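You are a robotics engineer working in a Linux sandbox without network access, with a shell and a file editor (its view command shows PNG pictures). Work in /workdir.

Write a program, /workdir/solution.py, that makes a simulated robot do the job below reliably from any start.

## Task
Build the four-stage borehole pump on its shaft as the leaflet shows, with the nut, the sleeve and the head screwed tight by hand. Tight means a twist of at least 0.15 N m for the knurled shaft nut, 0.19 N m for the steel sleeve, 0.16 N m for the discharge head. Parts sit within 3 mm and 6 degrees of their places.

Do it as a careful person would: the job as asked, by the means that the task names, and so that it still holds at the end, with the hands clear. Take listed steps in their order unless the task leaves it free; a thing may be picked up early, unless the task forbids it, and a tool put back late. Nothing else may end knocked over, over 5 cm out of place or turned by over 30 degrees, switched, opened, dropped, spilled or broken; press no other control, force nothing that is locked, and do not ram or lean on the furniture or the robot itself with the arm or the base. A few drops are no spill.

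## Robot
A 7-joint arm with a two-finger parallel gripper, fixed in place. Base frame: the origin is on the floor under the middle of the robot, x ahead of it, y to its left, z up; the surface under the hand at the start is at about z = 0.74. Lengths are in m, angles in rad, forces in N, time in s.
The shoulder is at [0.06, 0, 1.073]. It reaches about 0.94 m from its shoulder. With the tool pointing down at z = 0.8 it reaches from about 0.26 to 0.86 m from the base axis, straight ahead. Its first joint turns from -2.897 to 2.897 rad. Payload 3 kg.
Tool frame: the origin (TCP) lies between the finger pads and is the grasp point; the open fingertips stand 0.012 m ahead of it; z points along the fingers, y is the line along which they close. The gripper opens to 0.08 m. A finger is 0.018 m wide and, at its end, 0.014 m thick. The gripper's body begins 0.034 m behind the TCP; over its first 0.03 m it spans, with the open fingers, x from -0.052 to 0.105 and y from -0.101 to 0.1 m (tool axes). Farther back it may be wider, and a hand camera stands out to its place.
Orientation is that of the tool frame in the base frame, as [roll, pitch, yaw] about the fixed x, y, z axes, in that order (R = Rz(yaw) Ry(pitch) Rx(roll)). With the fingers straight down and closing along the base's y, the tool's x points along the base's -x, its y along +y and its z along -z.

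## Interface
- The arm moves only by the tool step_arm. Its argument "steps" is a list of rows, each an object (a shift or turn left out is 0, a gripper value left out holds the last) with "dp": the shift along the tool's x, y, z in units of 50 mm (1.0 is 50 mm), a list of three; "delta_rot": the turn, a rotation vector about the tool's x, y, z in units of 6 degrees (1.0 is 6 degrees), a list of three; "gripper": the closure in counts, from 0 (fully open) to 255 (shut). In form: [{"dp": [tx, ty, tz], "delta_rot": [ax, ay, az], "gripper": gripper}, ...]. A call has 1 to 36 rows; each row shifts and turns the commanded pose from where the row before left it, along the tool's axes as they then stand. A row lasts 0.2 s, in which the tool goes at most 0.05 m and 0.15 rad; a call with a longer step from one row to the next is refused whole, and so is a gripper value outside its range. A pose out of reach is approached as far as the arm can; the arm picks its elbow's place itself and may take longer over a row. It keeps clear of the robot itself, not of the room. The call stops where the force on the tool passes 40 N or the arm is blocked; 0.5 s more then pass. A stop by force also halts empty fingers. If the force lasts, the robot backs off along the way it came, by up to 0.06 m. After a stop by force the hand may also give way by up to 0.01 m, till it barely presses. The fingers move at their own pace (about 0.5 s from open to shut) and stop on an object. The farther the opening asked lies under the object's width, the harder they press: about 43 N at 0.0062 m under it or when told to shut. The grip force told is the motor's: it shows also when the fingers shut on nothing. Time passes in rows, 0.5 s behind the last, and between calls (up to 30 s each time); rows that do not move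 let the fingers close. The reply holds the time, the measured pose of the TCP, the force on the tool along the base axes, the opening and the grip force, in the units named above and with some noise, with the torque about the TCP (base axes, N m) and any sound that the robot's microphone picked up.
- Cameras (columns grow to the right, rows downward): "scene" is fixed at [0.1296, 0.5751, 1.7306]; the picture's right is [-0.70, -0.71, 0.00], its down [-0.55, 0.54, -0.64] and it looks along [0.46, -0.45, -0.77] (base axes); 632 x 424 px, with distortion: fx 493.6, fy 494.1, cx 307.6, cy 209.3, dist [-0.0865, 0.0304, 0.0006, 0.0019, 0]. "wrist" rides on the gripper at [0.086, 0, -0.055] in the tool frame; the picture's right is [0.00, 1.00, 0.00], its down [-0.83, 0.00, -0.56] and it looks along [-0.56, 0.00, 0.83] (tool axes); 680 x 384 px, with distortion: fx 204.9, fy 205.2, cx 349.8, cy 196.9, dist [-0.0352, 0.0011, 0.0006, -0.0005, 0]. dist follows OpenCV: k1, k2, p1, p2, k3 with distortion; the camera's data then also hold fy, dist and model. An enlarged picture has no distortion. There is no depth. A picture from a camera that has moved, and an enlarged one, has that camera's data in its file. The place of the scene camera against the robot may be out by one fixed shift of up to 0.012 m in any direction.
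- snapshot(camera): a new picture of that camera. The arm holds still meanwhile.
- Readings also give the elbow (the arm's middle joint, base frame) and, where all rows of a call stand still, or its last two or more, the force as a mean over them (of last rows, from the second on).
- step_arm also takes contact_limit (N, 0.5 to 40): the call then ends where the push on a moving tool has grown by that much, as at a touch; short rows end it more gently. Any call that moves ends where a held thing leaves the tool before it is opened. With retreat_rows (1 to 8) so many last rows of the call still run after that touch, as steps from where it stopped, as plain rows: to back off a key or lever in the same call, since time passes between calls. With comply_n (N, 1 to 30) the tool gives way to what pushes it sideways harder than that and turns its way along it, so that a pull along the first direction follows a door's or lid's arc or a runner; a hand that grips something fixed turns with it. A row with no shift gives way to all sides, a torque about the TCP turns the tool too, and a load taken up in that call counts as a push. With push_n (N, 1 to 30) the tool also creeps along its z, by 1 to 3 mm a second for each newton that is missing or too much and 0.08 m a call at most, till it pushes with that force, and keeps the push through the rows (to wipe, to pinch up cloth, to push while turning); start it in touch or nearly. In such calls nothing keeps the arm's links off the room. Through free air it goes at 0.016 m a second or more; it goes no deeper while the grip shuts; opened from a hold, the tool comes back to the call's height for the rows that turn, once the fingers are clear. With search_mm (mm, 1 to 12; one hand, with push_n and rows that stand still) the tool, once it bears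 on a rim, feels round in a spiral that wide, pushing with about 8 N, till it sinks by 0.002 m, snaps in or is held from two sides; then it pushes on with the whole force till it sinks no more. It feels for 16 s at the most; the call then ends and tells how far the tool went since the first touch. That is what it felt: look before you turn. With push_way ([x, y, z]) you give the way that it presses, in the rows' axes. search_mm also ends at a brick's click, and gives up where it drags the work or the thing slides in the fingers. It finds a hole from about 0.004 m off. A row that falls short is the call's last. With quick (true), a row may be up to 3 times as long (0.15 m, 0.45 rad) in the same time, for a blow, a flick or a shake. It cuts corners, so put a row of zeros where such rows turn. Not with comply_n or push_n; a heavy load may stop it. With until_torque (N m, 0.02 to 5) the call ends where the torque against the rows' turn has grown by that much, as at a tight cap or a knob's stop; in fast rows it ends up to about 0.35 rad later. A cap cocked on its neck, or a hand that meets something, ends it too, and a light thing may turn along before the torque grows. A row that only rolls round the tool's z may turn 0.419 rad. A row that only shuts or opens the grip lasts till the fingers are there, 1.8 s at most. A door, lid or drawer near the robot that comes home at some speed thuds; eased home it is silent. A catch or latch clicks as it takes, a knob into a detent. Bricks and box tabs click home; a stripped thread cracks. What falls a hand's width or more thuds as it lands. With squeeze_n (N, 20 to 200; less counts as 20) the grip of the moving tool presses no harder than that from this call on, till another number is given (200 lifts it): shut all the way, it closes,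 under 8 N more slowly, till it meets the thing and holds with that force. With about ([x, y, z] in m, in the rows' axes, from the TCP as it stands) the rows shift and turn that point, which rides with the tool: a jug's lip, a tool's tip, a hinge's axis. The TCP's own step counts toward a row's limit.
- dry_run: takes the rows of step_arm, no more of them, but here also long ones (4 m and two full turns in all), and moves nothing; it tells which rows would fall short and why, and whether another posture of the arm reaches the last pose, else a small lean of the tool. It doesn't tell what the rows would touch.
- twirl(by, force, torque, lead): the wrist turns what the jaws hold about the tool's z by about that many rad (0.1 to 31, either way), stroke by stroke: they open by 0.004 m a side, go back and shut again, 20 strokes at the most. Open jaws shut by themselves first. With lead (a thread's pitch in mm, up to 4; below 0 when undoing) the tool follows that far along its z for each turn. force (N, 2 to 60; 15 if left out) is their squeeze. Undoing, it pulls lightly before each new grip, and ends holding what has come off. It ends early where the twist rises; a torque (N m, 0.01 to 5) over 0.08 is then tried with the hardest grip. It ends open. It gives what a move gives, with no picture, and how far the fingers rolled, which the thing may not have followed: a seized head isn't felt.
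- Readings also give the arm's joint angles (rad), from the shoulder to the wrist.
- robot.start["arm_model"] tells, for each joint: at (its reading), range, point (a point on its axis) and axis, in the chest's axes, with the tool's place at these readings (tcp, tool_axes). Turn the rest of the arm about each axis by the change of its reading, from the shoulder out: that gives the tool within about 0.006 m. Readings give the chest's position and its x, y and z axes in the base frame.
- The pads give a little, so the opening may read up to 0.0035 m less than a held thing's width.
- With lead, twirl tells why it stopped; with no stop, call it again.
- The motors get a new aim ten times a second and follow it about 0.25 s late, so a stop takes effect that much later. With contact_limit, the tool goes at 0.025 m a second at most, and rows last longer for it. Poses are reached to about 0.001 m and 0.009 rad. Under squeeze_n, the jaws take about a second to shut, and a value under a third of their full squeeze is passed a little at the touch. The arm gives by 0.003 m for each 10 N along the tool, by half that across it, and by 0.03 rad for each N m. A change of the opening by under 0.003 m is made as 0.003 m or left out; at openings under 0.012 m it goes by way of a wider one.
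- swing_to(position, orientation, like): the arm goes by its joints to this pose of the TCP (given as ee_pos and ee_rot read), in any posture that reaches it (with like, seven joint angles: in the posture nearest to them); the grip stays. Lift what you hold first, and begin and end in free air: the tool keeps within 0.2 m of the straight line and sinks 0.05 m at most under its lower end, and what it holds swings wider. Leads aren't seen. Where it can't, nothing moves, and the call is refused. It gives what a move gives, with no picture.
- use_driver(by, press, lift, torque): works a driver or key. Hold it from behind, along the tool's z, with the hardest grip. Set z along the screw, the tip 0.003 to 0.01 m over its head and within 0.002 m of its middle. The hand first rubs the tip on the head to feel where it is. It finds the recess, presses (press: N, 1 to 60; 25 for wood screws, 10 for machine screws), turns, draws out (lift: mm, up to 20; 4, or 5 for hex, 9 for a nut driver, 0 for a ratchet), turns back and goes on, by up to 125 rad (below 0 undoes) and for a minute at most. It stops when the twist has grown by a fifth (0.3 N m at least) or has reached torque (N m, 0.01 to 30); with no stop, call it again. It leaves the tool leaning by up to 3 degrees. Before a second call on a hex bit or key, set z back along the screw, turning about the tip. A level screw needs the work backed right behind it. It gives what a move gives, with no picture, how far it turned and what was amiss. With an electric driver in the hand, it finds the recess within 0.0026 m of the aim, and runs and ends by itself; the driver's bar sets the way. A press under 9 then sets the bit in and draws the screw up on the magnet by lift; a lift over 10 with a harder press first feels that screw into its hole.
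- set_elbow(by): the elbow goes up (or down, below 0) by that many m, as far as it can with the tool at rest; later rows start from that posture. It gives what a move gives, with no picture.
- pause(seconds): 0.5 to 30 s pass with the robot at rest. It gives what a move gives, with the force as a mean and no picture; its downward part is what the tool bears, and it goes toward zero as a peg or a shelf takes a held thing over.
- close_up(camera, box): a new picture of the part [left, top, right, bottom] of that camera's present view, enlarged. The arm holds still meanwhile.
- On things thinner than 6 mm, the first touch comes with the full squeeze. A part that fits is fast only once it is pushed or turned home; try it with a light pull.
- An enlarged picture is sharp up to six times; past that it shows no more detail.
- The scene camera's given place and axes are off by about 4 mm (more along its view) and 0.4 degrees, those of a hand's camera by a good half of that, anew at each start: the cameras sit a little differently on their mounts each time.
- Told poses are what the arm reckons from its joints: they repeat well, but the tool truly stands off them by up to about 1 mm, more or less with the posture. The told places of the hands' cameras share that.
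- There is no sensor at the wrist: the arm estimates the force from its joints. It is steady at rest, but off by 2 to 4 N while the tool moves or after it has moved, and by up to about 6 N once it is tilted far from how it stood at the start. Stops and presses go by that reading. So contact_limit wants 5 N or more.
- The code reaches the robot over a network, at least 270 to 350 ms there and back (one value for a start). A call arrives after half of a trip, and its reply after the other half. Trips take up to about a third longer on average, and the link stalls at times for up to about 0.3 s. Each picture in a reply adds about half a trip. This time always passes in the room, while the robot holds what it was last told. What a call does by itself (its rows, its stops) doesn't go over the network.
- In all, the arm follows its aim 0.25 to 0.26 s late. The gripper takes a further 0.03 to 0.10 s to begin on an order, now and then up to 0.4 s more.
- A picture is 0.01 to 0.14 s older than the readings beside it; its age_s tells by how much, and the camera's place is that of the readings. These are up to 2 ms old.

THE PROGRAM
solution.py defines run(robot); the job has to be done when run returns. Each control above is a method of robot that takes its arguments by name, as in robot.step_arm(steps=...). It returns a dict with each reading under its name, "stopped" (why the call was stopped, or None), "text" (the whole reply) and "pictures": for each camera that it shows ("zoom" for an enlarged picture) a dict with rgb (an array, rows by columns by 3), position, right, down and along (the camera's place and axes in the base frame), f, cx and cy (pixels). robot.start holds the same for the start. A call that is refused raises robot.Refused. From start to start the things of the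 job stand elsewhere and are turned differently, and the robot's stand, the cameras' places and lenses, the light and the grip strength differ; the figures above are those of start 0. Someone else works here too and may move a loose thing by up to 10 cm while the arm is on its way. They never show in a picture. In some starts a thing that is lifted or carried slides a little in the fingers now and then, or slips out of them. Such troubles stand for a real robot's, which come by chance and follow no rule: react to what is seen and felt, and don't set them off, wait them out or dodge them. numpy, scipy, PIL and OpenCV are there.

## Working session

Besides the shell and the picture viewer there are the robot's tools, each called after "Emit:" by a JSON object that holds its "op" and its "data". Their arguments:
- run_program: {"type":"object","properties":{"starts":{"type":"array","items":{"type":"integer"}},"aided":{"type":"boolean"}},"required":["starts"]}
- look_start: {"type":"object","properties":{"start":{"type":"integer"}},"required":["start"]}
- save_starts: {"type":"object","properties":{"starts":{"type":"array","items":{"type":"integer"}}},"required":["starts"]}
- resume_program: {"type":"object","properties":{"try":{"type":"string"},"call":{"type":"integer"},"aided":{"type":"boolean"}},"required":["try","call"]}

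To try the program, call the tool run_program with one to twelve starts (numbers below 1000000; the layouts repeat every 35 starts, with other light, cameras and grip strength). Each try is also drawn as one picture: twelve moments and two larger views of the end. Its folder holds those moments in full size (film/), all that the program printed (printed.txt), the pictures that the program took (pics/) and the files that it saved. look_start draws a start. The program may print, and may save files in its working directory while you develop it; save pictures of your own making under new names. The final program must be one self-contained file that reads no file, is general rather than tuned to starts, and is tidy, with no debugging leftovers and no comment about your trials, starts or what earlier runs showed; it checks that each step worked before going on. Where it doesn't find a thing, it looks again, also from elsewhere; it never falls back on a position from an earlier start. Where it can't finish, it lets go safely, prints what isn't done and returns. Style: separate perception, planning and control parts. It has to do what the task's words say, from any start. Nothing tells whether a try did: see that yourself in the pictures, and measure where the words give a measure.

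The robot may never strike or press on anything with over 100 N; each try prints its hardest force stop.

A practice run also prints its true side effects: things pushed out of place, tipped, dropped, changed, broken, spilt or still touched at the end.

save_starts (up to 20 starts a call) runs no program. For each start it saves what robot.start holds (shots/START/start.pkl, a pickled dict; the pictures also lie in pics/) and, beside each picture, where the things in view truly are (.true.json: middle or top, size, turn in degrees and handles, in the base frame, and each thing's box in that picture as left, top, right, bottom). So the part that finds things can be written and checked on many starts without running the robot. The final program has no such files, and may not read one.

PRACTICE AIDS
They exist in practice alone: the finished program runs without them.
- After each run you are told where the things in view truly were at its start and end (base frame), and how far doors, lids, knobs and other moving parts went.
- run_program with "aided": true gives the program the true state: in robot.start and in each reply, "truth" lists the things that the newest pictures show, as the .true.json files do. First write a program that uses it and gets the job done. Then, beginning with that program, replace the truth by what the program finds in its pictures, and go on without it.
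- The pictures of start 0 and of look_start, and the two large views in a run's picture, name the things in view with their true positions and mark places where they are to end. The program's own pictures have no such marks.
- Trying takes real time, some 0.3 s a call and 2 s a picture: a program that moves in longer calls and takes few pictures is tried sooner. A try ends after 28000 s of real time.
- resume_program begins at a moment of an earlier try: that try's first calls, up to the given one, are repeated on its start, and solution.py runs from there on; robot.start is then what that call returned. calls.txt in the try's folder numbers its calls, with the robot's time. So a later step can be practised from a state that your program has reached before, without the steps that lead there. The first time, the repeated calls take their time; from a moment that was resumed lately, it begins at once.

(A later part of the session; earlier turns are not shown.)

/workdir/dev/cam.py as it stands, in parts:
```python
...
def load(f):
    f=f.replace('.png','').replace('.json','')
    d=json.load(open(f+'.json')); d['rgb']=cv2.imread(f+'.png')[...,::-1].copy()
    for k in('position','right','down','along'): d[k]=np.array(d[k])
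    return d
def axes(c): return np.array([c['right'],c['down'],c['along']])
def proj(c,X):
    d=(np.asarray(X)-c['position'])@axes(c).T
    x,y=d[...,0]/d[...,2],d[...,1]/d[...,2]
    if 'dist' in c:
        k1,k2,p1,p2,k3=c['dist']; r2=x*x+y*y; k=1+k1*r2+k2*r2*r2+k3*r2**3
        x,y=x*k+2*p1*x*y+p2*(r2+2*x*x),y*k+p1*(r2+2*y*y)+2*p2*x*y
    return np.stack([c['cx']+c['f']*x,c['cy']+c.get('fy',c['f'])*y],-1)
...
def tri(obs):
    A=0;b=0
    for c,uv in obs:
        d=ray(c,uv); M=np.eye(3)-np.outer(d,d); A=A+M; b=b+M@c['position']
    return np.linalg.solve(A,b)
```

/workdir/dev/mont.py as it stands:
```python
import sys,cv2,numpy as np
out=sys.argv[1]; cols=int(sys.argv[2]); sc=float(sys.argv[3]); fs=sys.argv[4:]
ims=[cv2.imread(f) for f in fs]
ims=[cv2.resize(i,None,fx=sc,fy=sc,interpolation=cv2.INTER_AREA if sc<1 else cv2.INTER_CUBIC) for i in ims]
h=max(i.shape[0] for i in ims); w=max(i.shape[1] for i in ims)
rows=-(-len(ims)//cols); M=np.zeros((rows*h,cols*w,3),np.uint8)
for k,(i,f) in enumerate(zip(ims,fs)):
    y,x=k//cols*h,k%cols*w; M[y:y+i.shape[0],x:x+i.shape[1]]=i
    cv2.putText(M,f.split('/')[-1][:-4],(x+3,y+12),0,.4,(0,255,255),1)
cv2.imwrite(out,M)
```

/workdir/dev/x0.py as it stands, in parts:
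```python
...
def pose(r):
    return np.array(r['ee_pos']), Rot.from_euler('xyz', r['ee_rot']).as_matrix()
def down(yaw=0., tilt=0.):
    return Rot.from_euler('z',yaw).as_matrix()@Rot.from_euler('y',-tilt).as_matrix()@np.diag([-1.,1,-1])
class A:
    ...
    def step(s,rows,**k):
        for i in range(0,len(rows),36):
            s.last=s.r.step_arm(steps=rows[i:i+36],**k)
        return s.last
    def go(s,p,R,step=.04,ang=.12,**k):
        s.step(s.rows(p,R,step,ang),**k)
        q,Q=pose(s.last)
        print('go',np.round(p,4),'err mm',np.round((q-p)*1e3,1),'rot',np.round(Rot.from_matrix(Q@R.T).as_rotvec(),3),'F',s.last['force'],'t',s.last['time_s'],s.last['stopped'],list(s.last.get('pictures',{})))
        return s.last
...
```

Emit:
{"op": "run_program", "data": {"starts": [0]}}

```text
start 0: the program ran to its end; ended at 69 s after 39 calls; force stops 0; side effects: none; picture: runs/005_start0/film.png
truly, at the start (base frame, m): stage impeller middle [0.402, 0.199, 0.751], turned 1.0 degrees; diffuser bowl middle [0.645, -0.311, 0.751], turned 102.0 degrees; stage impeller middle [0.703, 0.239, 0.751], turned -90.0 degrees; diffuser bowl middle [0.811, -0.159, 0.751], turned -10.0 degrees; stage impeller middle [0.553, -0.101, 0.751], turned -120.0 degrees; diffuser bowl middle [0.815, -0.275, 0.751], turned 4.0 degrees; stage impeller middle [0.788, 0.467, 0.751], turned 145.0 degrees; diffuser bowl middle [0.685, -0.169, 0.751], turned 63.0 degrees; shaft bush middle [0.543, 0.178, 0.746], turned 46.0 degrees; valve seat middle [0.501, 0.114, 0.758], turned 88.0 degrees; check valve middle [0.774, 0.327, 0.752], turned 113.0 degrees; knurled shaft nut middle [0.735, 0.165, 0.746], turned -165.0 degrees; steel sleeve middle [0.54,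 -0.221, 0.768], turned 14.0 degrees; discharge head middle [0.733, -0.046, 0.759], turned 142.0 degrees
truly, at the end (base frame, m): stage impeller middle [0.402, 0.199, 0.751], turned 1.0 degrees; stage impeller middle [0.703, 0.239, 0.751], turned -90.0 degrees; diffuser bowl middle [0.811, -0.159, 0.751], turned -10.0 degrees; stage impeller middle [0.553, -0.101, 0.751], turned -120.0 degrees; diffuser bowl middle [0.815, -0.275, 0.751], turned 4.0 degrees; stage impeller middle [0.788, 0.467, 0.751], turned 145.0 degrees; diffuser bowl middle [0.685, -0.169, 0.751], turned 63.0 degrees; shaft bush middle [0.543, 0.178, 0.746], turned 46.0 degrees; valve seat middle [0.501, 0.114, 0.758], turned 88.0 degrees; check valve middle [0.774, 0.327, 0.752], turned 113.0 degrees; knurled shaft nut middle [0.735, 0.165, 0.746], turned -165.0 degrees; steel sleeve middle [0.54, -0.221, 0.768], turned 14.0 degrees; discharge head middle [0.733, -0.046, 0.759], turned 142.0 degrees; leaflet middle [0.99, 0.138, 0.873], turned -85.0 degrees
] F [-0.5, 1.6, -0.7] t 12.4 None []
zoom [293, 187, 406, 251] 5.99 times; it has an f, cx and cy of its own
zoom [211, 87, 488, 244] 2.39 times; it has an f, cx and cy of its own
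go [0.658 0.104 0.92 ] err mm [ 0.   0.2 -0.5] rot [-0.     0.002  0.003] F [-0.9, -0.5, -1.4] t 17.3 None []
zoom [293, 186, 406, 250] 5.99 times; it has an f, cx and cy of its own
zoom [211, 87, 488, 244] 2.39 times; it has an f, cx and cy of its own
go [0.658 0.104 0.92 ] err mm [0.6 0.9 0.1] rot [-0.002 -0.005 -0.005] F [-1.2, 1.5, -1.8] t 22.9 None []
zoom [294, 187, 407, 251] 5.99 times; it has an f, cx and cy of its own
zoom [213, 89, 488, 244] 2.41 times; it has an f, cx and cy of its own
go [0.658 0.104 0.935] err mm [0.2 0.6 1. ] rot [0.004 0.    0.002] F [-1.8, 1.3, 0.4] t 30.2 None []
go [0.53  0.104 0.93 ] err mm [-0.3  0.1 -0.3] rot [ 0.004 -0.003  0.006] F [1.0, -1.0, -0.3] t 31.9 None []
go [0.55  0.104 0.86 ] err mm [ 0.  -1.3  0.8] rot [-0.001  0.006 -0.   ] F [-1.1, 0.9, -1.7] t 34.1 None []
zoom [219, 180, 483, 329] 2.50 times; it has an f, cx and cy of its own
zoom [293, 265, 409, 331] 5.65 times; it has an f, cx and cy of its own
zoom [294, 177, 407, 241] 6.00 times; it has an f, cx and cy of its own
go [0.5 0.1 1. ] err mm [-0.5  1.4  0.1] rot [-0.     0.005  0.002] F [0.1, -0.2, 0.1] t 38.3 None []
go [ 0.4721 -0.2379  0.968 ] err mm [-0.6 -0.2 -0.2] rot [ 0.002 -0.003 -0.005] F [-1.9, 0.3, -1.8] t 41.1 None []
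go [ 0.4527 -0.2428  0.818 ] err mm [ 0.  -0.5  0.1] rot [ 0.002 -0.002  0.003] F [-0.7, 1.4, -0.4] t 43.0 None []
zoom [251, 181, 449, 292] 3.38 times; it has an f, cx and cy of its own
go [ 0.54  -0.221  0.868] err mm [0.7 0.6 0.1] rot [-0.006  0.008  0.   ] F [-1.8, 0.2, -1.2] t 44.9 None []
go [ 0.54  -0.221  0.868] err mm [-0.8 -0.4 -0.3] rot [-0.    -0.009  0.001] F [0.0, 0.8, -0.5] t 48.5 None []
zoom [226, 109, 473, 248] 2.70 times; it has an f, cx and cy of its own
go [ 0.6273 -0.1992  0.848 ] err mm [ 0.1 -0.6  0.2] rot [ 0.     0.    -0.002] F [0.3, 0.6, 0.7] t 52.5 None []
go [ 0.6273 -0.1992  0.818 ] err mm [0.3 0.5 0.2] rot [-0.001  0.002  0.004] F [0.3, 0.3, -0.5] t 53.6 None []
zoom [255, 181, 453, 292] 3.38 times; it has an f, cx and cy of its own
go [ 0.54  -0.221  0.968] err mm [-0.2 -0.2 -1.3] rot [-0.001 -0.004 -0.005] F [-0.6, 0.3, 0.5] t 57.6 None []
go [0.7 0.1 1. ] err mm [-0.1  0.2  0.4] rot [ 0.003  0.006 -0.002] F [-0.1, -0.3, -1.9] t 61.5 None []
0 0.0799 0.0 62.5
100 0.0489 0.1 64.5
200 0.017 0.1 66.4
255 0.0 33.1 68.2
```

```bash
cd /workdir/runs/005_start0/pics; ls *.png|wc -l; python3 ../../../dev/mont.py /tmp/a.png 2 1 $(ls *.png | sed -n '3,6p;11,14p'); python3 ../../../dev/mont.py /tmp/b.png 2 1 $(ls *.png | sed -n 15,20p)
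```

```text
20
```

View /tmp/a.png

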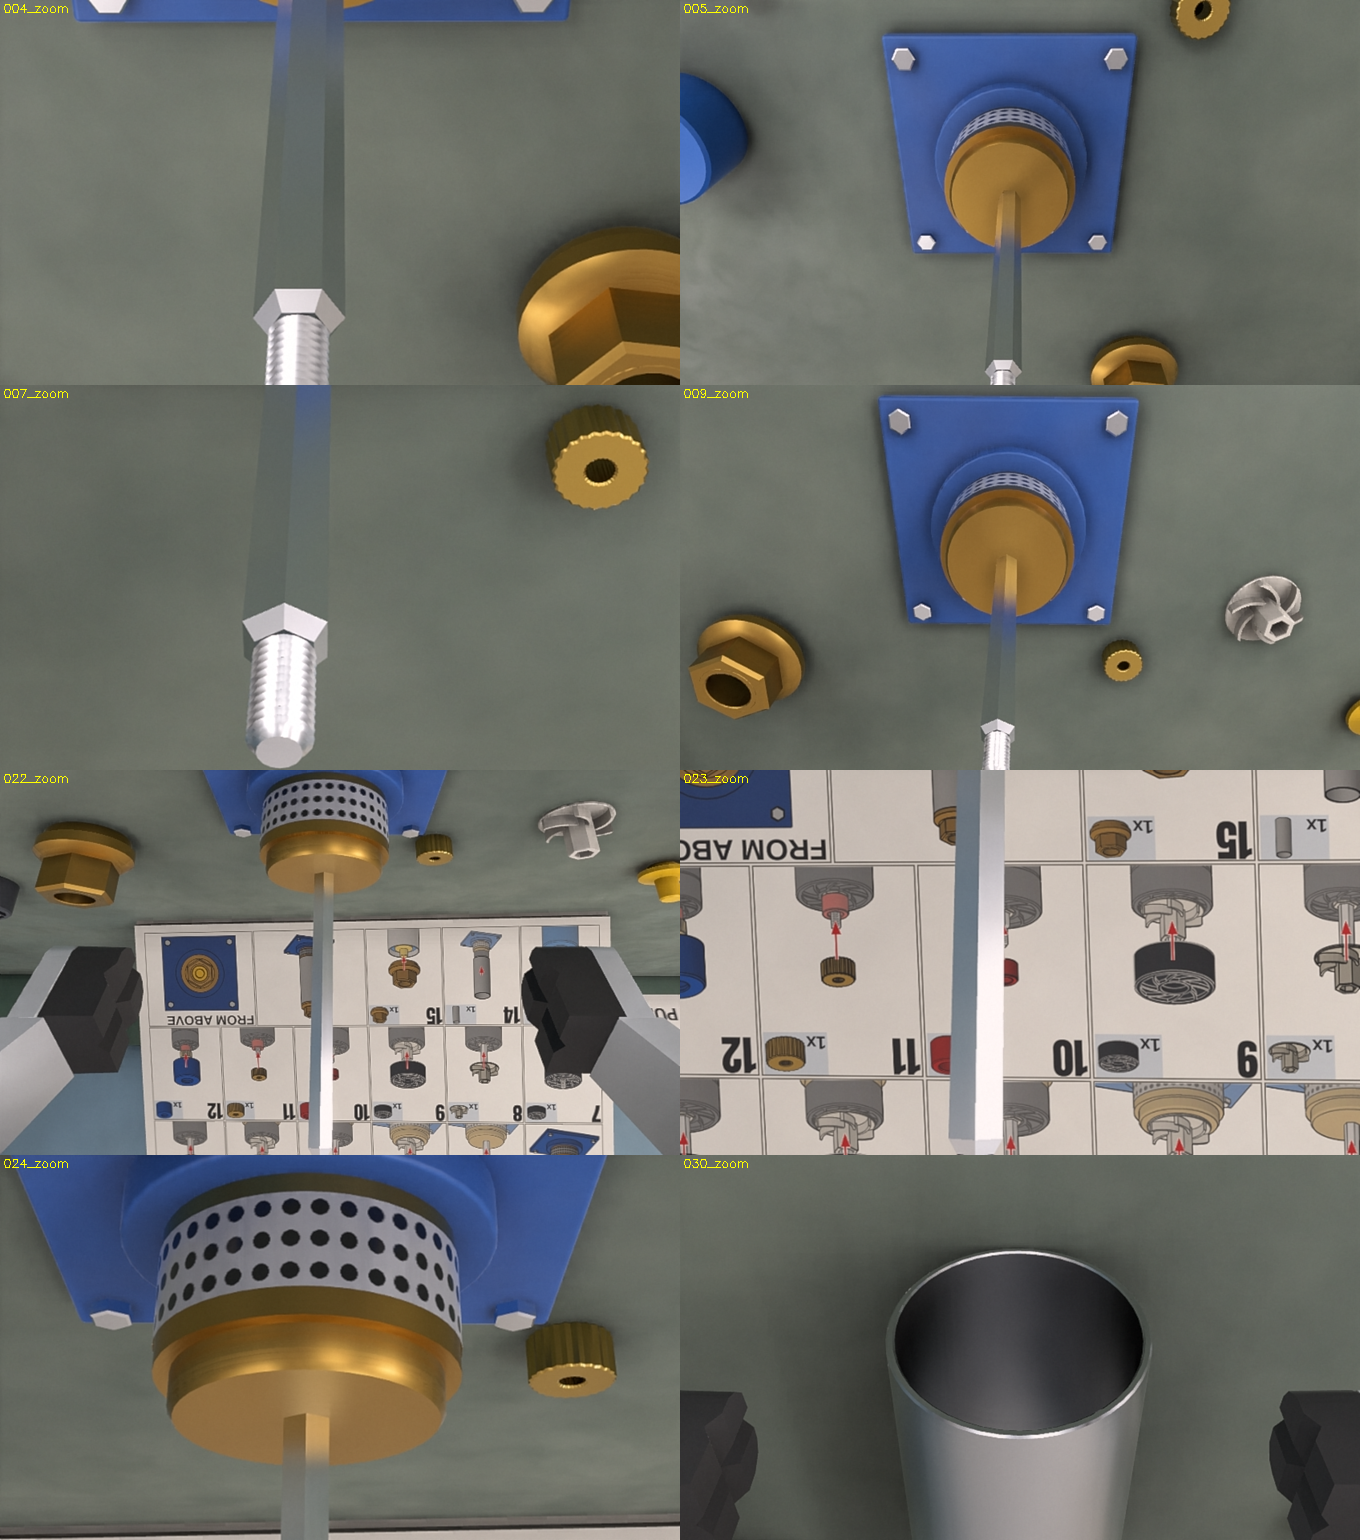

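View /tmp/b.png

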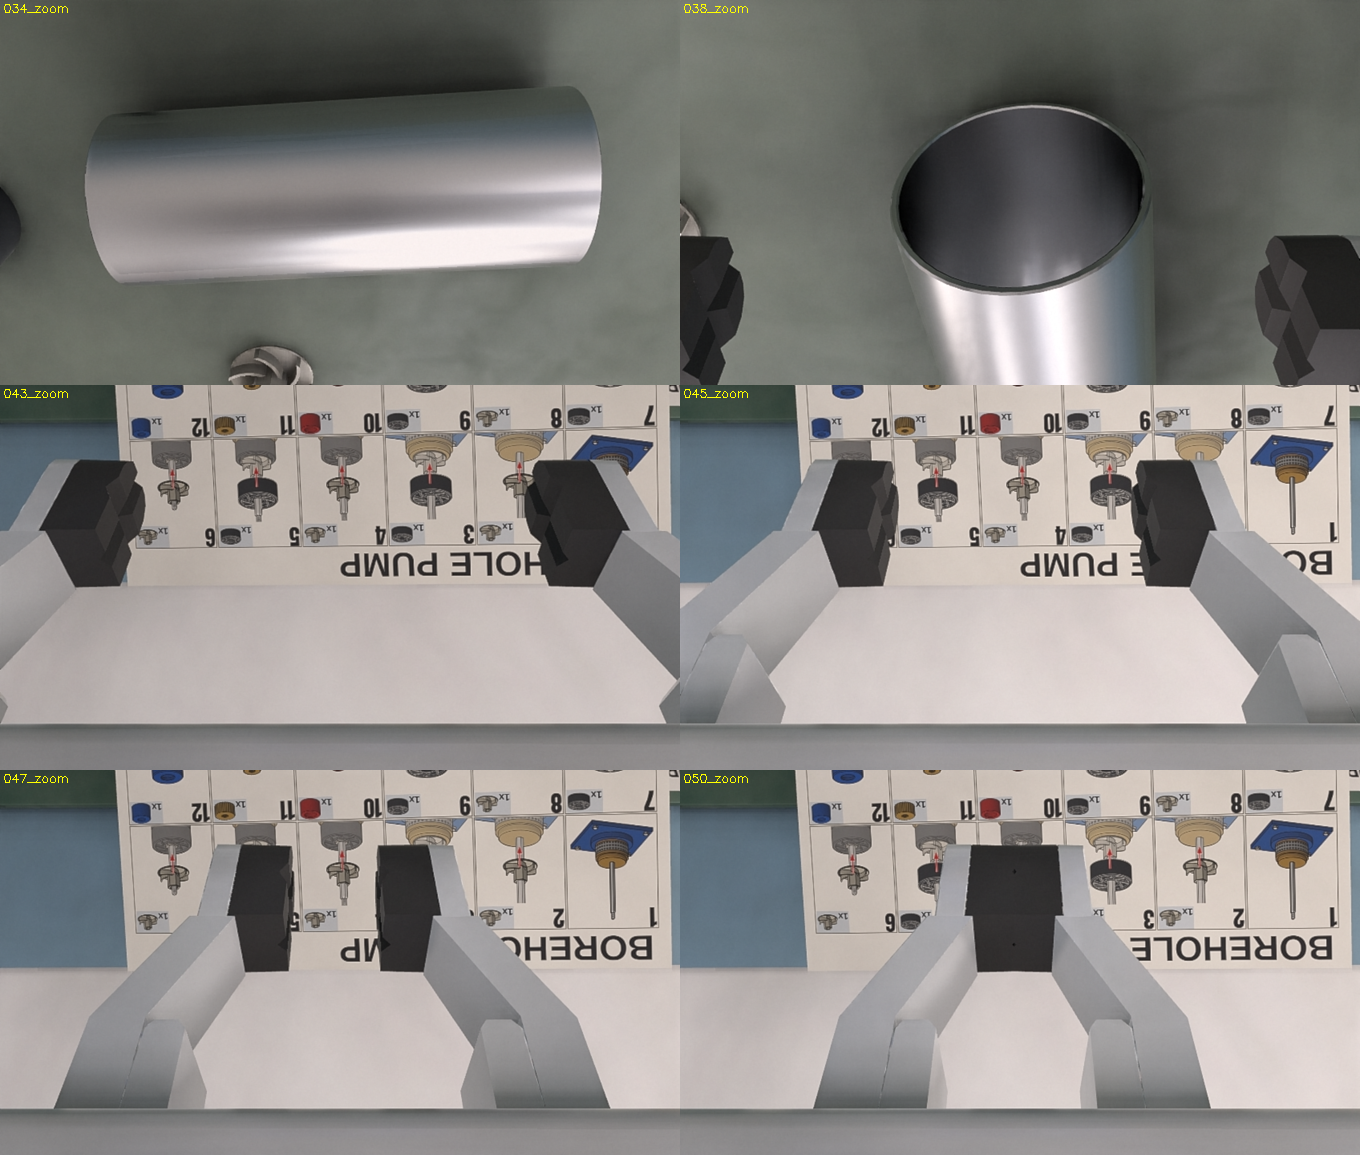

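```bash
cd /workdir/runs/005_start0/pics; ls *.png | tr '\n' ' '; python3 ../../../dev/mont.py /tmp/a.png 2 1 $(ls *.png | sed -n '7,10p')
python3 - <<'E'
import sys; sys.path.insert(0,'/workdir/dev')
from cam import *
import glob
for n in ['005','009','013','017','016']:
    try: c=load(f'{n}_zoom')
    except: continue
    im=c['rgb'].astype(float)
    m=((im.min(2)>130)&(im.max(2)-im.min(2)<40)).astype(np.uint8)
    k,l,st,ce=cv2.connectedComponentsWithStats(m)
    print(n,[(np.round(ce[i],1).tolist(),int(st[i,4])) for i in range(1,k) if st[i,4]>100])
E
```

```text
000_scene.png 000_wrist.png 004_zoom.png 005_zoom.png 007_zoom.png 009_zoom.png 011_zoom.png 012_zoom.png 015_zoom.png 016_zoom.png 022_zoom.png 023_zoom.png 024_zoom.png 030_zoom.png 034_zoom.png 038_zoom.png 043_zoom.png 045_zoom.png 047_zoom.png 050_zoom.png 005 [([222.6, 58.3], 361), ([435.5, 58.1], 361), ([311.7, 120.4], 360), ([416.9, 241.9], 195), ([245.7, 242.3], 192), ([21.2, 262.9], 121), ([12.6, 291.3], 271), ([322.4, 372.0], 687)]
009 [([219.3, 35.4], 369), ([436.5, 37.6], 376), ([342.5, 99.8], 416), ([592.7, 219.6], 1623), ([567.0, 220.3], 116), ([242.0, 226.5], 200), ([415.7, 227.8], 206), ([317.9, 359.3], 1294)]
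016 [([9.3, 18.2], 154), ([45.4, 27.2], 105), ([68.5, 67.0], 663), ([23.8, 73.2], 896), ([451.7, 56.3], 346), ([239.2, 57.6], 361), ([35.8, 148.6], 168), ([46.9, 279.1], 12836), ([92.2, 205.5], 406), ([431.4, 240.0], 190), ([259.7, 241.3], 193), ([66.8, 312.9], 521), ([655.8, 321.8], 522), ([353.3, 370.4], 689)]
```

View /tmp/a.png

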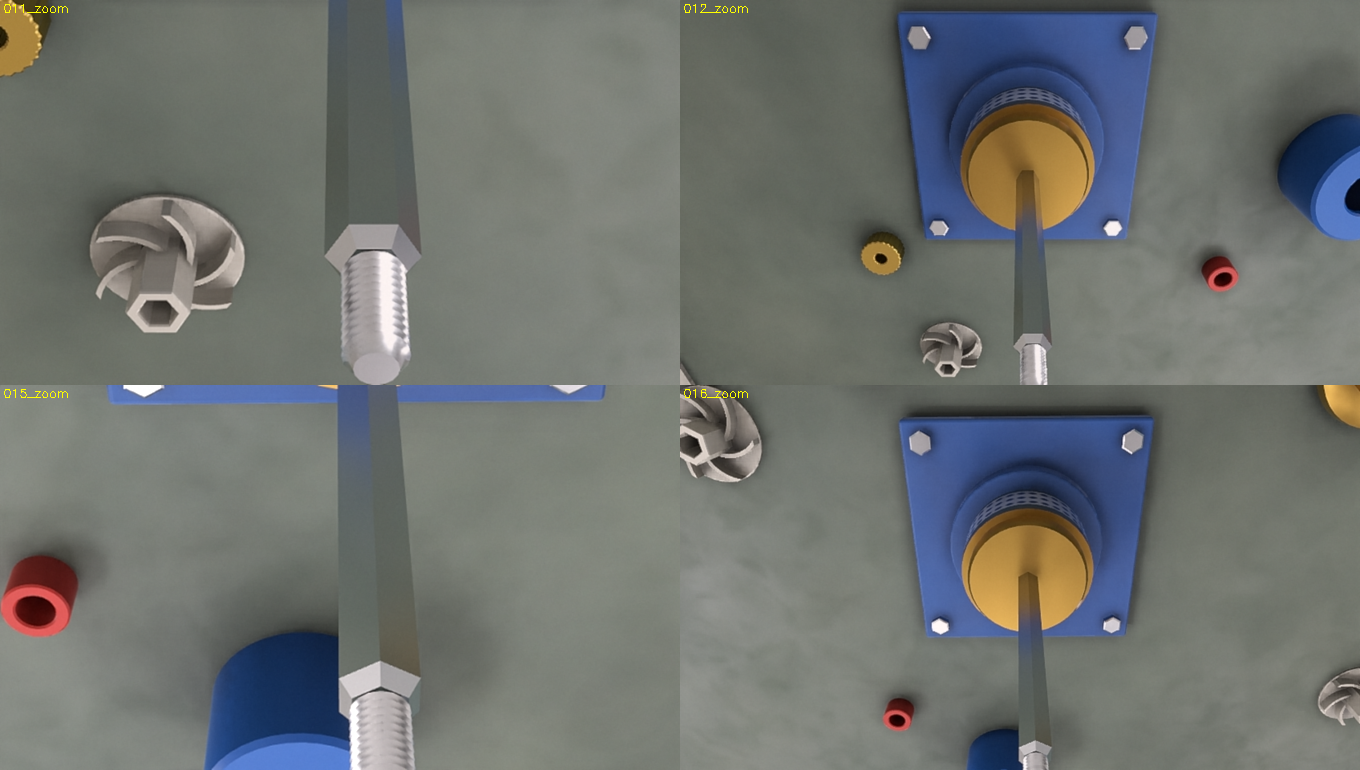

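```bash
cd /workdir/runs/005_start0/pics; python3 - <<'E'
import sys; sys.path.insert(0,'/workdir/dev')
from cam import *
from scipy.optimize import least_squares
from scipy.spatial.transform import Rotation as Rot
np.set_printoptions(precision=4,suppress=True)
L=lambda n:load(f'{n:03d}_zoom')
C={n:L(n) for n in(4,5,7,9,11,12,15,16,22,23,24)}
# bolts: order by world corner ; view yaw 0: TL=(-,-) TR=(-,+) BL=(+,-) BR=(+,+)
obs=[]
def B(n,k,pts):
    for j,p in enumerate(pts): obs.append((n,'b%d'%((j+k)%4),p))
# ccw seen from above: (-,-),(+,-),(+,+),(-,+) = TL,BL,BR,TR
B(9,0,[(219.3,35.4),(242,226.5),(415.7,227.8),(436.5,37.6)])
B(5,3,[(222.6,58.3),(245.7,242.3),(416.9,241.9),(435.5,58.1)])
B(12,1,[(238.5,37),(259,227.5),(433,227.5),(455.5,37)])
B(16,2,[(239.2,57.6),(259.7,241.3),(431.4,240),(451.7,56.3)])
obs+=[(7,'tip',(278,367)),(11,'tip',(376,369))]
obs+=[(7,'h0',(284,218)),(11,'h1',(351,225)),(11,'h2',(398,224)),(11,'h0',(325,256)),(11,'h3',(421,256)),(7,'h1',(327,238)),(7,'h5',(243,237)),(4,'h0',(345,319)),(4,'h3',(253,319)),(4,'h5',(323,289)),(4,'h4',(276,289)),(15,'h3',(380,276)),(15,'h2',(339,294)),(15,'h4',(420,295))]
names=sorted(set(o[1] for o in obs))
def fix(c,q):
    c=dict(c); A=axes(c); c['position']=c['position']+q[:3]@A
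    A=Rot.from_rotvec(q[3:]).as_matrix().T@A
    c['right'],c['down'],c['along']=A; return c
X0=np.array([tri([(C[n],p) for n,k,p in obs if k==m]) for m in names])
def res(v):
    X=dict(zip(names,v[6:].reshape(-1,3)))
    return np.concatenate([proj(fix(C[n],v[:6]),X[k])-p for n,k,p in obs]+[v[:3]/.002*.5,v[3:6]/.004*.5])
s=least_squares(res,np.r_[np.zeros(6),X0.ravel()],x_scale=1e-3)
print(s.x[:6],np.abs(s.fun).max(),s.fun.std())
for m,x,x0 in zip(names,s.x[6:].reshape(-1,3),X0): print(m,x,x0)
E
```

```text
[ 0.0008 -0.0046 -0.0155 -0.0498  0.0012  0.001 ] 38.62562376304783 9.461083250679414
b0 [0.6063 0.0529 0.7592] [0.6071 0.0538 0.7467]
b1 [0.7004 0.0529 0.7592] [0.6997 0.0538 0.7469]
b2 [0.7006 0.1472 0.759 ] [0.6999 0.1464 0.7467]
b3 [0.6062 0.1472 0.7592] [0.6072 0.1465 0.7467]
h0 [0.6569 0.0993 0.892 ] [0.6569 0.0993 0.8853]
h1 [0.6564 0.103  0.888 ] [0.6571 0.1025 0.8814]
h2 [0.6496 0.1031 0.8876] [0.6509 0.1039 0.8807]
h3 [0.6495 0.0993 0.8921] [0.6504 0.1003 0.8852]
h4 [0.6496 0.0952 0.888 ] [0.6497 0.0965 0.8809]
h5 [0.6565 0.0952 0.8881] [0.6561 0.0955 0.8813]
tip [0.6534 0.0993 0.9096] [0.6544 0.0992 0.9022]
```

```bash
cd /workdir/runs/005_start0/pics; cat > /tmp/ba.py <<'E'
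import sys; sys.path.insert(0,'/workdir/dev')
from cam import *
from scipy.optimize import least_squares
from scipy.spatial.transform import Rotation as Rot
np.set_printoptions(precision=4,suppress=True)
L=lambda n:load(f'/workdir/runs/005_start0/pics/{n:03d}_zoom')
C={n:L(n) for n in(4,5,7,9,11,12,15,16,22,23,24)}
obs=[]
def B(n,k,pts):
    for j,p in enumerate(pts): obs.append((n,'b%d'%((j+k)%4),p))
B(9,0,[(219.3,35.4),(242,226.5),(415.7,227.8),(436.5,37.6)])
B(5,3,[(222.6,58.3),(245.7,242.3),(416.9,241.9),(435.5,58.1)])
B(12,1,[(238.5,37),(259,227.5),(433,227.5),(455.5,37)])
B(16,2,[(239.2,57.6),(259.7,241.3),(431.4,240),(451.7,56.3)])
obs+=[(7,'tip',(278,367)),(11,'tip',(376,369))]
obs+=[(7,'h3',(284,218)),(11,'h5',(351,225)),(11,'h4',(398,224)),(11,'h0',(325,256)),(11,'h3',(421,256)),(7,'h2',(327,238)),(7,'h4',(243,237)),(4,'h0',(345,319)),(4,'h3',(253,319)),(4,'h1',(323,289)),(4,'h2',(276,289)),(15,'h0',(380,276)),(15,'h1',(339,294)),(15,'h5',(420,295))]
obs+=[(24,'b1',(111,165)),(24,'b2',(514,166)),(24,'s3',(306,258)),(9,'s3',(325,170)),(23,'h3',(297,369))]
names=sorted(set(o[1] for o in obs))
def fix(c,q):
    c=dict(c); A=axes(c); c['position']=c['position']+q[:3]@A
    A=Rot.from_rotvec(q[3:]).as_matrix().T@A
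    c['right'],c['down'],c['along']=A; return c
X0=np.array([tri([(C[n],p) for n,k,p in obs if k==m]) for m in names])
def res(v):
    X=dict(zip(names,v[6:].reshape(-1,3)))
    return np.concatenate([proj(fix(C[n],v[:6]),X[k])-p for n,k,p in obs]+[v[:3]/.002*.5,v[3:6]/.004*.5])
s=least_squares(res,np.r_[np.zeros(6),X0.ravel()],x_scale=1e-3)
Q=s.x[:6]
if __name__=='__main__':
    print(s.x[:6],np.abs(s.fun).max(),s.fun.std())
    for m,x,x0 in zip(names,s.x[6:].reshape(-1,3),X0): print(m,x,x0)
    print(np.round(s.fun[:-6].reshape(-1,2),1).tolist())
E
python3 /tmp/ba.py
```

```text
[ 0.0006  0.0023 -0.002  -0.0012  0.0024  0.0009] 1.6297820681154178 0.615988775580404
b0 [0.6078 0.0544 0.7525] [0.6071 0.0538 0.7467]
b1 [0.6992 0.0543 0.7525] [0.6996 0.0538 0.7484]
b2 [0.6994 0.1458 0.7525] [0.6998 0.1458 0.7484]
b3 [0.6077 0.146  0.7525] [0.6072 0.1465 0.7467]
h0 [0.6583 0.0999 0.8917] [0.6583 0.1003 0.8878]
h1 [0.6561 0.104  0.8917] [0.6556 0.1045 0.8878]
h2 [0.6516 0.104  0.892 ] [0.651  0.1035 0.8881]
h3 [0.6492 0.0999 0.8919] [0.649  0.0994 0.8883]
h4 [0.6516 0.0959 0.892 ] [0.6521 0.0953 0.8881]
h5 [0.6559 0.096  0.8917] [0.6564 0.0965 0.8878]
s3 [0.6502 0.0998 0.7937] [0.649  0.0987 0.7912]
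tip [0.6538 0.0998 0.906 ] [0.6544 0.0992 0.9022]
[[-0.6, -0.1], [-0.5, -0.6], [-0.5, -0.6], [-0.1, -0.3], [-0.4, 0.3], [-0.2, -0.1], [-0.3, 0.1], [0.1, 0.7], [-0.4, -0.0], [-0.9, -0.1], [-0.9, 0.0], [-0.2, 0.3], [0.1, 0.2], [-0.3, 0.0], [-0.2, -0.1], [0.7, 0.1], [-0.3, -0.4], [-0.3, 0.4], [0.1, -1.6], [-0.2, -0.3], [-1.1, 1.4], [-0.4, -0.4], [-0.2, 0.8], [1.1, -1.5], [-1.1, -1.4], [0.5, -0.9], [1.1, 0.9], [-0.0, 0.0], [1.2, 1.6], [0.3, 1.2], [-0.0, -0.0], [-0.2, 0.3], [0.7, 0.0], [0.7, -0.0], [-0.3, 0.0], [0.6, 0.0], [-0.1, -0.0]]
```

```bash
cd /workdir; cat dev/x0.py > solution.py; cat >> solution.py <<'E'
def run(robot):
    a=A(robot)
    S=np.array([.6537,.0999,.95])
    a.go([.55,.1,1.05],down())
    for k in range(3):
        a.go(S+[-.1,.05*k,.03],down(.3*k))
        print('--')
        a.go(S,down())
        for i in range(2):
            r=a.step([{}]); print('  hold',np.round((pose(r)[0]-S)*1e3,1),r['ee_rot'],r['force'])
        r=robot.pause(seconds=1.0); print('  pause',np.round((pose(r)[0]-S)*1e3,1),r['ee_rot'],r['force']); a.last=r
        for i in range(4):
            a.go(S,down())
    print('small steps')
    for i in range(8):
        r=a.step([dict(dp=[0,.0003/.05,0])]); print('  y+.3',np.round((pose(r)[0]-S)*1e3,1),r['ee_rot'],r['force'])
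    for i in range(8):
        r=a.step([dict(dp=[0,-.0003/.05,0])]); print('  y-.3',np.round((pose(r)[0]-S)*1e3,1),r['ee_rot'],r['force'])
    for i in range(8):
        r=a.step([dict(dp=[.0003/.05,0,0])]); print('  x-.3',np.round((pose(r)[0]-S)*1e3,1),r['ee_rot'],r['force'])
    for i in range(6):
        r=a.step([dict(dp=[0,0,.002/.05])]); print('  z-2',np.round((pose(r)[0]-S)*1e3,1),r['ee_rot'],r['force'])
    r=robot.dry_run(steps=[dict(dp=[-8,0,0])]); print(r)
E
```

```text
(no output)
```

Emit:
{"op": "run_program", "data": {"starts": [0], "aided": true}}

```text
start 0: the program ran to its end; ended at 74 s after 59 calls; force stops 0; side effects: none; picture: runs/006_start0/film.png
truly, at the start (base frame, m): stage impeller middle [0.402, 0.199, 0.751], turned 1.0 degrees; diffuser bowl middle [0.645, -0.311, 0.751], turned 102.0 degrees; stage impeller middle [0.703, 0.239, 0.751], turned -90.0 degrees; diffuser bowl middle [0.811, -0.159, 0.751], turned -10.0 degrees; stage impeller middle [0.553, -0.101, 0.751], turned -120.0 degrees; diffuser bowl middle [0.815, -0.275, 0.751], turned 4.0 degrees; stage impeller middle [0.788, 0.467, 0.751], turned 145.0 degrees; diffuser bowl middle [0.685, -0.169, 0.751], turned 63.0 degrees; shaft bush middle [0.543, 0.178, 0.746], turned 46.0 degrees; valve seat middle [0.501, 0.114, 0.758], turned 88.0 degrees; check valve middle [0.774, 0.327, 0.752], turned 113.0 degrees; knurled shaft nut middle [0.735, 0.165, 0.746], turned -165.0 degrees; steel sleeve middle [0.54, -0.221, 0.768], turned 14.0 degrees; discharge head middle [0.733, -0.046, 0.759], turned 142.0 degrees
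truly, at the end (base frame, m): stage impeller middle [0.402, 0.199, 0.751], turned 1.0 degrees; diffuser bowl middle [0.645, -0.311, 0.751], turned 102.0 degrees; stage impeller middle [0.703, 0.239, 0.751], turned -90.0 degrees; diffuser bowl middle [0.811, -0.159, 0.751], turned -10.0 degrees; stage impeller middle [0.553, -0.101, 0.751], turned -120.0 degrees; diffuser bowl middle [0.815, -0.275, 0.751], turned 4.0 degrees; stage impeller middle [0.788, 0.467, 0.751], turned 145.0 degrees; diffuser bowl middle [0.685, -0.169, 0.751], turned 63.0 degrees; shaft bush middle [0.543, 0.178, 0.746], turned 46.0 degrees; valve seat middle [0.501, 0.114, 0.758], turned 88.0 degrees; check valve middle [0.774, 0.327, 0.752], turned 113.0 degrees; knurled shaft nut middle [0.735, 0.165, 0.746], turned -165.0 degrees; steel sleeve middle [0.54, -0.221, 0.768], turned 14.0 degrees; discharge head middle [0.733, -0.046, 0.759], turned 142.0 degrees; leaflet middle [0.99, 0.138, 0.873], turned -85.0 degrees
[0.1, -0.5, 0.0]
{'stopped': None, 'text': 'would fall short: row 1 (row 1: the arm is stretched; short by 0.193 m and 0.0 rad; no clear posture reaches the last pose from here)', 'would fall short': 'row 1 (row 1: the arm is stretched; short by 0.193 m and 0.0 rad; no clear posture reaches the last pose from here)', 'truth': [{'name': 'stage impeller', 'centre': [0.402, 0.199, 0.751], 'size': [0.039, 0.04, 0.022], 'yaw': 1.0, 'tilt': 0, 'foot_top_z': [0.74, 0.762]}, {'name': 'diffuser bowl', 'centre': [0.645, -0.311, 0.751], 'size': [0.05, 0.05, 0.022], 'yaw': 102.0, 'tilt': 0, 'foot_top_z': [0.74, 0.762]}, {'name': 'stage impeller', 'centre': [0.703, 0.239, 0.751], 'size': [0.039, 0.04, 0.022], 'yaw': -90.0, 'tilt': 0, 'foot_top_z': [0.74, 0.762]}, {'name': 'diffuser bowl',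 'centre': [0.811, -0.159, 0.751], 'size': [0.05, 0.05, 0.022], 'yaw': -10.0, 'tilt': 0, 'foot_top_z': [0.74, 0.762]}, {'name': 'stage impeller', 'centre': [0.553, -0.101, 0.751], 'size': [0.039, 0.04, 0.022], 'yaw': -120.0, 'tilt': 0, 'foot_top_z': [0.74, 0.762]}, {'name': 'diffuser bowl', 'centre': [0.815, -0.275, 0.751], 'size': [0.05, 0.05, 0.022], 'yaw': 4.0, 'tilt': 0, 'foot_top_z': [0.74, 0.762]}, {'name': 'stage impeller', 'centre': [0.788, 0.467, 0.751], 'size': [0.039, 0.04, 0.022], 'yaw': 145.0, 'tilt': 0, 'foot_top_z': [0.74, 0.762]}, {'name': 'diffuser bowl', 'centre': [0.685, -0.169, 0.751], 'size': [0.05, 0.05, 0.022], 'yaw': 63.0, 'tilt': 0, 'foot_top_z': [0.74, 0.762]}, {'name': 'shaft bush', 'centre': [0.543, 0.178, 0.746], 'size': [0.017, 0.017, 0.012], 'yaw': 46.0, 'tilt': 0, 'foot_top_z': [0.74, 0.752]}, {'name': 'valve seat', 'centre': [0.501, 0.114, 0.758], 'size': [0.05, 0.05, 0.037], 'yaw': 88.0, 'tilt': 0, 'foot_top_z': [0.74, 0.777]}, {'name': 'check valve', 'centre': [0.774, 0.327, 0.752], 'size': [0.032, 0.032, 0.024], 'yaw': 113.0, 'tilt': 0, 'foot_top_z': [0.74, 0.764]}, {'name': 'knurled shaft nut', 'centre': [0.735, 0.165, 0.746], 'size': [0.022, 0.022, 0.012], 'yaw': -165.0, 'tilt': 0, 'foot_top_z': [0.74, 0.752]}, {'name': 'steel sleeve', 'centre': [0.54, -0.221, 0.768], 'size': [0.056, 0.056, 0.141], 'yaw': 14.0, 'tilt': 90, 'foot_top_z': [0.74, 0.796]}, {'name': 'discharge head', 'centre': [0.733, -0.046, 0.759], 'size': [0.056, 0.056, 0.038], 'yaw': 142.0, 'tilt': 0, 'foot_top_z': [0.74, 0.778]}, {'name': 'leaflet', 'centre': [0.99, 0.138, 0.873], 'size': [0.42, 0.193, 0.265], 'yaw': -85.0, 'tilt': 0, 'foot_top_z': [0.74, 1.005]}], 'pictures': {}}
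```

```bash
cd /workdir; cat runs/006_start0/printed.txt | cut -c1-700
```

```text
go [0.55 0.1  1.05] err mm [-1.1 -1.6  0.1] rot [ 0.001  0.002 -0.   ] F [-1.3, 0.1, -1.2] t 3.7 None []
go [0.5537 0.0999 0.98  ] err mm [0.8 1.4 0.5] rot [ 0.001 -0.005 -0.001] F [-1.4, 0.5, -0.9] t 5.7 None []
--
go [0.6537 0.0999 0.95  ] err mm [-0.4  0.  -1. ] rot [-0.002  0.009  0.002] F [-0.5, -0.4, -1.6] t 7.2 None []
  hold [-0.8  0.  -0.8] [-3.14, -0.004, -3.14] [-0.3, 0.0, -1.0]
  hold [-0.8  0.  -0.9] [-3.14, -0.004, -3.14] [-0.3, 0.0, -1.0]
  pause [-0.8  0.1 -0.9] [-3.14, -0.004, -3.14] [-0.4, 0.0, -0.9]
go [0.6537 0.0999 0.95  ] err mm [0.8 0.  0.1] rot [-0.002  0.005  0.002] F [-0.2, 0.8, -1.5] t 12.5 None []
go [0.6537 0.0999 0.95  ] err mm [-1.1 -0.3  0.2] rot [ 0.004 -0.002  0.002] F [-1.0, -0.3, -1.1] t 13.6 None []
go [0.6537 0.0999 0.95  ] err mm [0.6 0.1 0.2] rot [-0.001 -0.007 -0.006] F [-0.7, -0.1, -1.5] t 14.8 None []
go [0.6537 0.0999 0.95  ] err mm [0.7 0.5 0.4] rot [-0.005 -0.     0.006] F [-0.7, 0.6, -1.8] t 15.9 None []
go [0.5537 0.1499 0.98  ] err mm [-0.9  0.1  0.6] rot [ 0.007  0.    -0.   ] F [-1.3, -0.6, -1.5] t 17.4 None []
--
go [0.6537 0.0999 0.95  ] err mm [ 0.6 -0.8 -0.4] rot [-0.006  0.005 -0.004] F [-0.5, -0.4, -0.8] t 18.9 None []
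  hold [ 0.1 -0.8 -0.7] [-3.136, -0.002, 3.14] [-0.5, -0.1, -0.8]
  hold [ 0.1 -0.9 -0.7] [-3.136, -0.002, 3.14] [-0.5, -0.1, -0.8]
  pause [ 0.1 -0.8 -0.7] [-3.136, -0.002, 3.14] [-0.5, -0.2, -0.8]
go [0.6537 0.0999 0.95  ] err mm [0.1 0.2 0.2] rot [ 0.002  0.002 -0.002] F [-0.6, -1.1, -1.3] t 24.0 None []
go [0.6537 0.0999 0.95  ] err mm [ 0.1  0.2 -0.1] rot [ 0.002  0.002 -0.002] F [-0.6, -0.8, -1.4] t 25.1 None []
go [0.6537 0.0999 0.95  ] err mm [ 0.1  0.2 -0.1] rot [ 0.002  0.002 -0.002] F [-0.6, -0.8, -1.4] t 26.2 None []
go [0.6537 0.0999 0.95  ] err mm [ 0.   0.3 -0.1] rot [-0.004 -0.003 -0.002] F [-0.3, -0.5, -0.5] t 27.3 None []
go [0.5537 0.1999 0.98  ] err mm [-1.1 -0.8 -0.1] rot [-0.003 -0.006  0.01 ] F [-0.2, 0.0, -1.7] t 29.5 None []
--
go [0.6537 0.0999 0.95  ] err mm [-0.1 -1.2 -0.1] rot [-0.001  0.004 -0.006] F [-1.1, 0.3, 0.6] t 31.5 None []
  hold [-0.5 -0.7 -0.2] [-3.14, -0.004, 3.138] [-1.1, 0.5, 0.6]
  hold [-0.5 -0.7 -0.2] [-3.14, -0.004, 3.138] [-1.0, 0.5, 0.6]
  pause [-0.5 -0.7 -0.2] [-3.14, -0.004, 3.138] [-1.1, 0.5, 0.6]
go [0.6537 0.0999 0.95  ] err mm [ 0.3  0.  -0.3] rot [ 0.006 -0.003 -0.004] F [-1.1, 0.4, 1.0] t 36.7 None []
go [0.6537 0.0999 0.95  ] err mm [ 0.5  0.3 -0.5] rot [-0.002  0.003 -0.004] F [-1.3, 0.5, 0.9] t 37.8 None []
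go [0.6537 0.0999 0.95  ] err mm [-0.5 -0.8  0.8] rot [-0.002  0.002  0.006] F [-0.8, 0.2, -0.9] t 38.9 None []
go [0.6537 0.0999 0.95  ] err mm [-0.4  0.7  0. ] rot [ 0.004 -0.002  0.001] F [-1.2, 1.0, -0.3] t 40.0 None []
small steps
  y+.3 [-0.3  0.8  0. ] [3.138, 0.002, -3.141] [-1.0, 1.0, -0.2]
  y+.3 [0.3 1.5 0.1] [3.138, 0.002, -3.141] [-0.4, 1.0, -0.3]
  y+.3 [0.2 1.4 0.2] [3.138, 0.002, -3.141] [-0.4, 0.9, -0.3]
  y+.3 [0.2 1.4 0.2] [3.138, 0.002, -3.141] [-0.4, 0.9, -0.3]
  y+.3 [0.2 1.4 0.2] [3.138, 0.002, -3.141] [-0.4, 0.9, -0.3]
  y+.3 [ 0.6  2.5 -0.1] [3.138, 0.002, -3.141] [-0.4, 0.7, 0.4]
  y+.3 [-0.3  2.9 -0.1] [3.138, 0.002, -3.141] [-0.2, 0.3, 0.7]
  y+.3 [-0.3  2.9 -0.1] [3.138, 0.002, -3.141] [-0.3, 0.3, 0.7]
  y-.3 [-0.3  2.9 -0.1] [3.138, 0.002, -3.141] [-0.3, 0.3, 0.8]
  y-.3 [-0.3  2.9 -0.1] [3.138, 0.002, -3.141] [-0.3, 0.2, 0.8]
  y-.3 [0.3 2.2 0.1] [3.138, 0.002, -3.141] [-1.0, 0.4, 0.0]
  y-.3 [-0.2  1.8  0.1] [3.138, 0.002, -3.141] [-1.0, 0.0, -0.4]
  y-.3 [-0.1  2.  -0.3] [3.138, 0.002, -3.141] [-1.0, 0.0, -0.4]
  y-.3 [-0.1  1.5 -0.2] [3.138, 0.002, -3.141] [-1.6, 0.6, -1.8]
  y-.3 [-0.1  1.5 -0.3] [3.138, 0.002, -3.141] [-1.6, 0.4, -1.9]
  y-.3 [-0.1  0.   0. ] [3.138, 0.002, -3.141] [-1.6, 0.9, -2.2]
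  x-.3 [-0.1  0.1  0. ] [3.138, 0.002, -3.141] [-1.6, 0.9, -2.3]
  x-.3 [-1.   1.  -0.2] [3.138, 0.002, -3.141] [-1.2, 0.8, -1.7]
  x-.3 [-0.9  0.9 -0.2] [3.138, 0.002, -3.141] [-1.1, 0.9, -1.8]
  x-.3 [-0.9  0.9 -0.2] [3.138, 0.002, -3.141] [-1.1, 0.8, -1.8]
  x-.3 [-1.2  0.4 -0.4] [3.138, 0.002, -3.141] [-0.2, 0.8, -1.5]
  x-.3 [-1.2  0.8 -0.6] [3.138, 0.002, -3.141] [-0.4, 0.7, -1.5]
  x-.3 [-2.4  0.4 -0.1] [3.138, 0.002, -3.141] [-0.2, 1.4, -0.8]
  x-.3 [-2.2  0.3 -0.5] [3.138, 0.002, -3.141] [0.0, 0.9, -0.9]
  z-2 [-2.   0.3 -2.8] [3.138, 0.002, -3.141] [-0.9, 0.8, -0.9]
  z-2 [-2.2  0.6 -3.6] [3.138, 0.002, -3.141] [-1.0, 0.1, -0.5]
  z-2 [-2.2  0.5 -6.2] [3.138, 0.002, -3.141] [-1.2, -0.4, -0.1]
  z-2 [-2.2  0.5 -8.4] [3.138, 0.002, -3.141] [-0.2, -0.1, 0.9]
  z-2 [ -2.1   0.5 -10.4] [3.138, 0.002, -3.141] [0.5, -0.4, 0.7]
  z-2 [ -1.9   0.4 -12.5] [3.138, 0.002, -3.141] [0.1, -0.5, 0.0]
{'stopped': None, 'text': 'would fall short: row 1 (row 1: the arm is stretched; short by 0.193 m and 0.0 rad; no clear posture reaches the last pose from here)', 'would fall short': 'row 1 (row 1: the arm is stretched; short by 0.193 m and 0.0 rad; no clear posture reaches the last pose from here)', 'truth': [{'name': 'stage impeller', 'centre': [0.402, 0.199, 0.751], 'size': [0.039, 0.04, 0.022], 'yaw': 1.0, 'tilt': 0, 'foot_top_z': [0.74, 0.762]}, {'name': 'diffuser bowl', 'centre': [0.645, -0.311, 0.751], 'size': [0.05, 0.05, 0.022], 'yaw': 102.0, 'tilt': 0, 'foot_top_z': [0.74, 0.762]}, {'name': 'stage impeller', 'centre': [0.703, 0.239, 0.751], 'size': [0.039, 0.04, 0.022], 'yaw': -90.
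```

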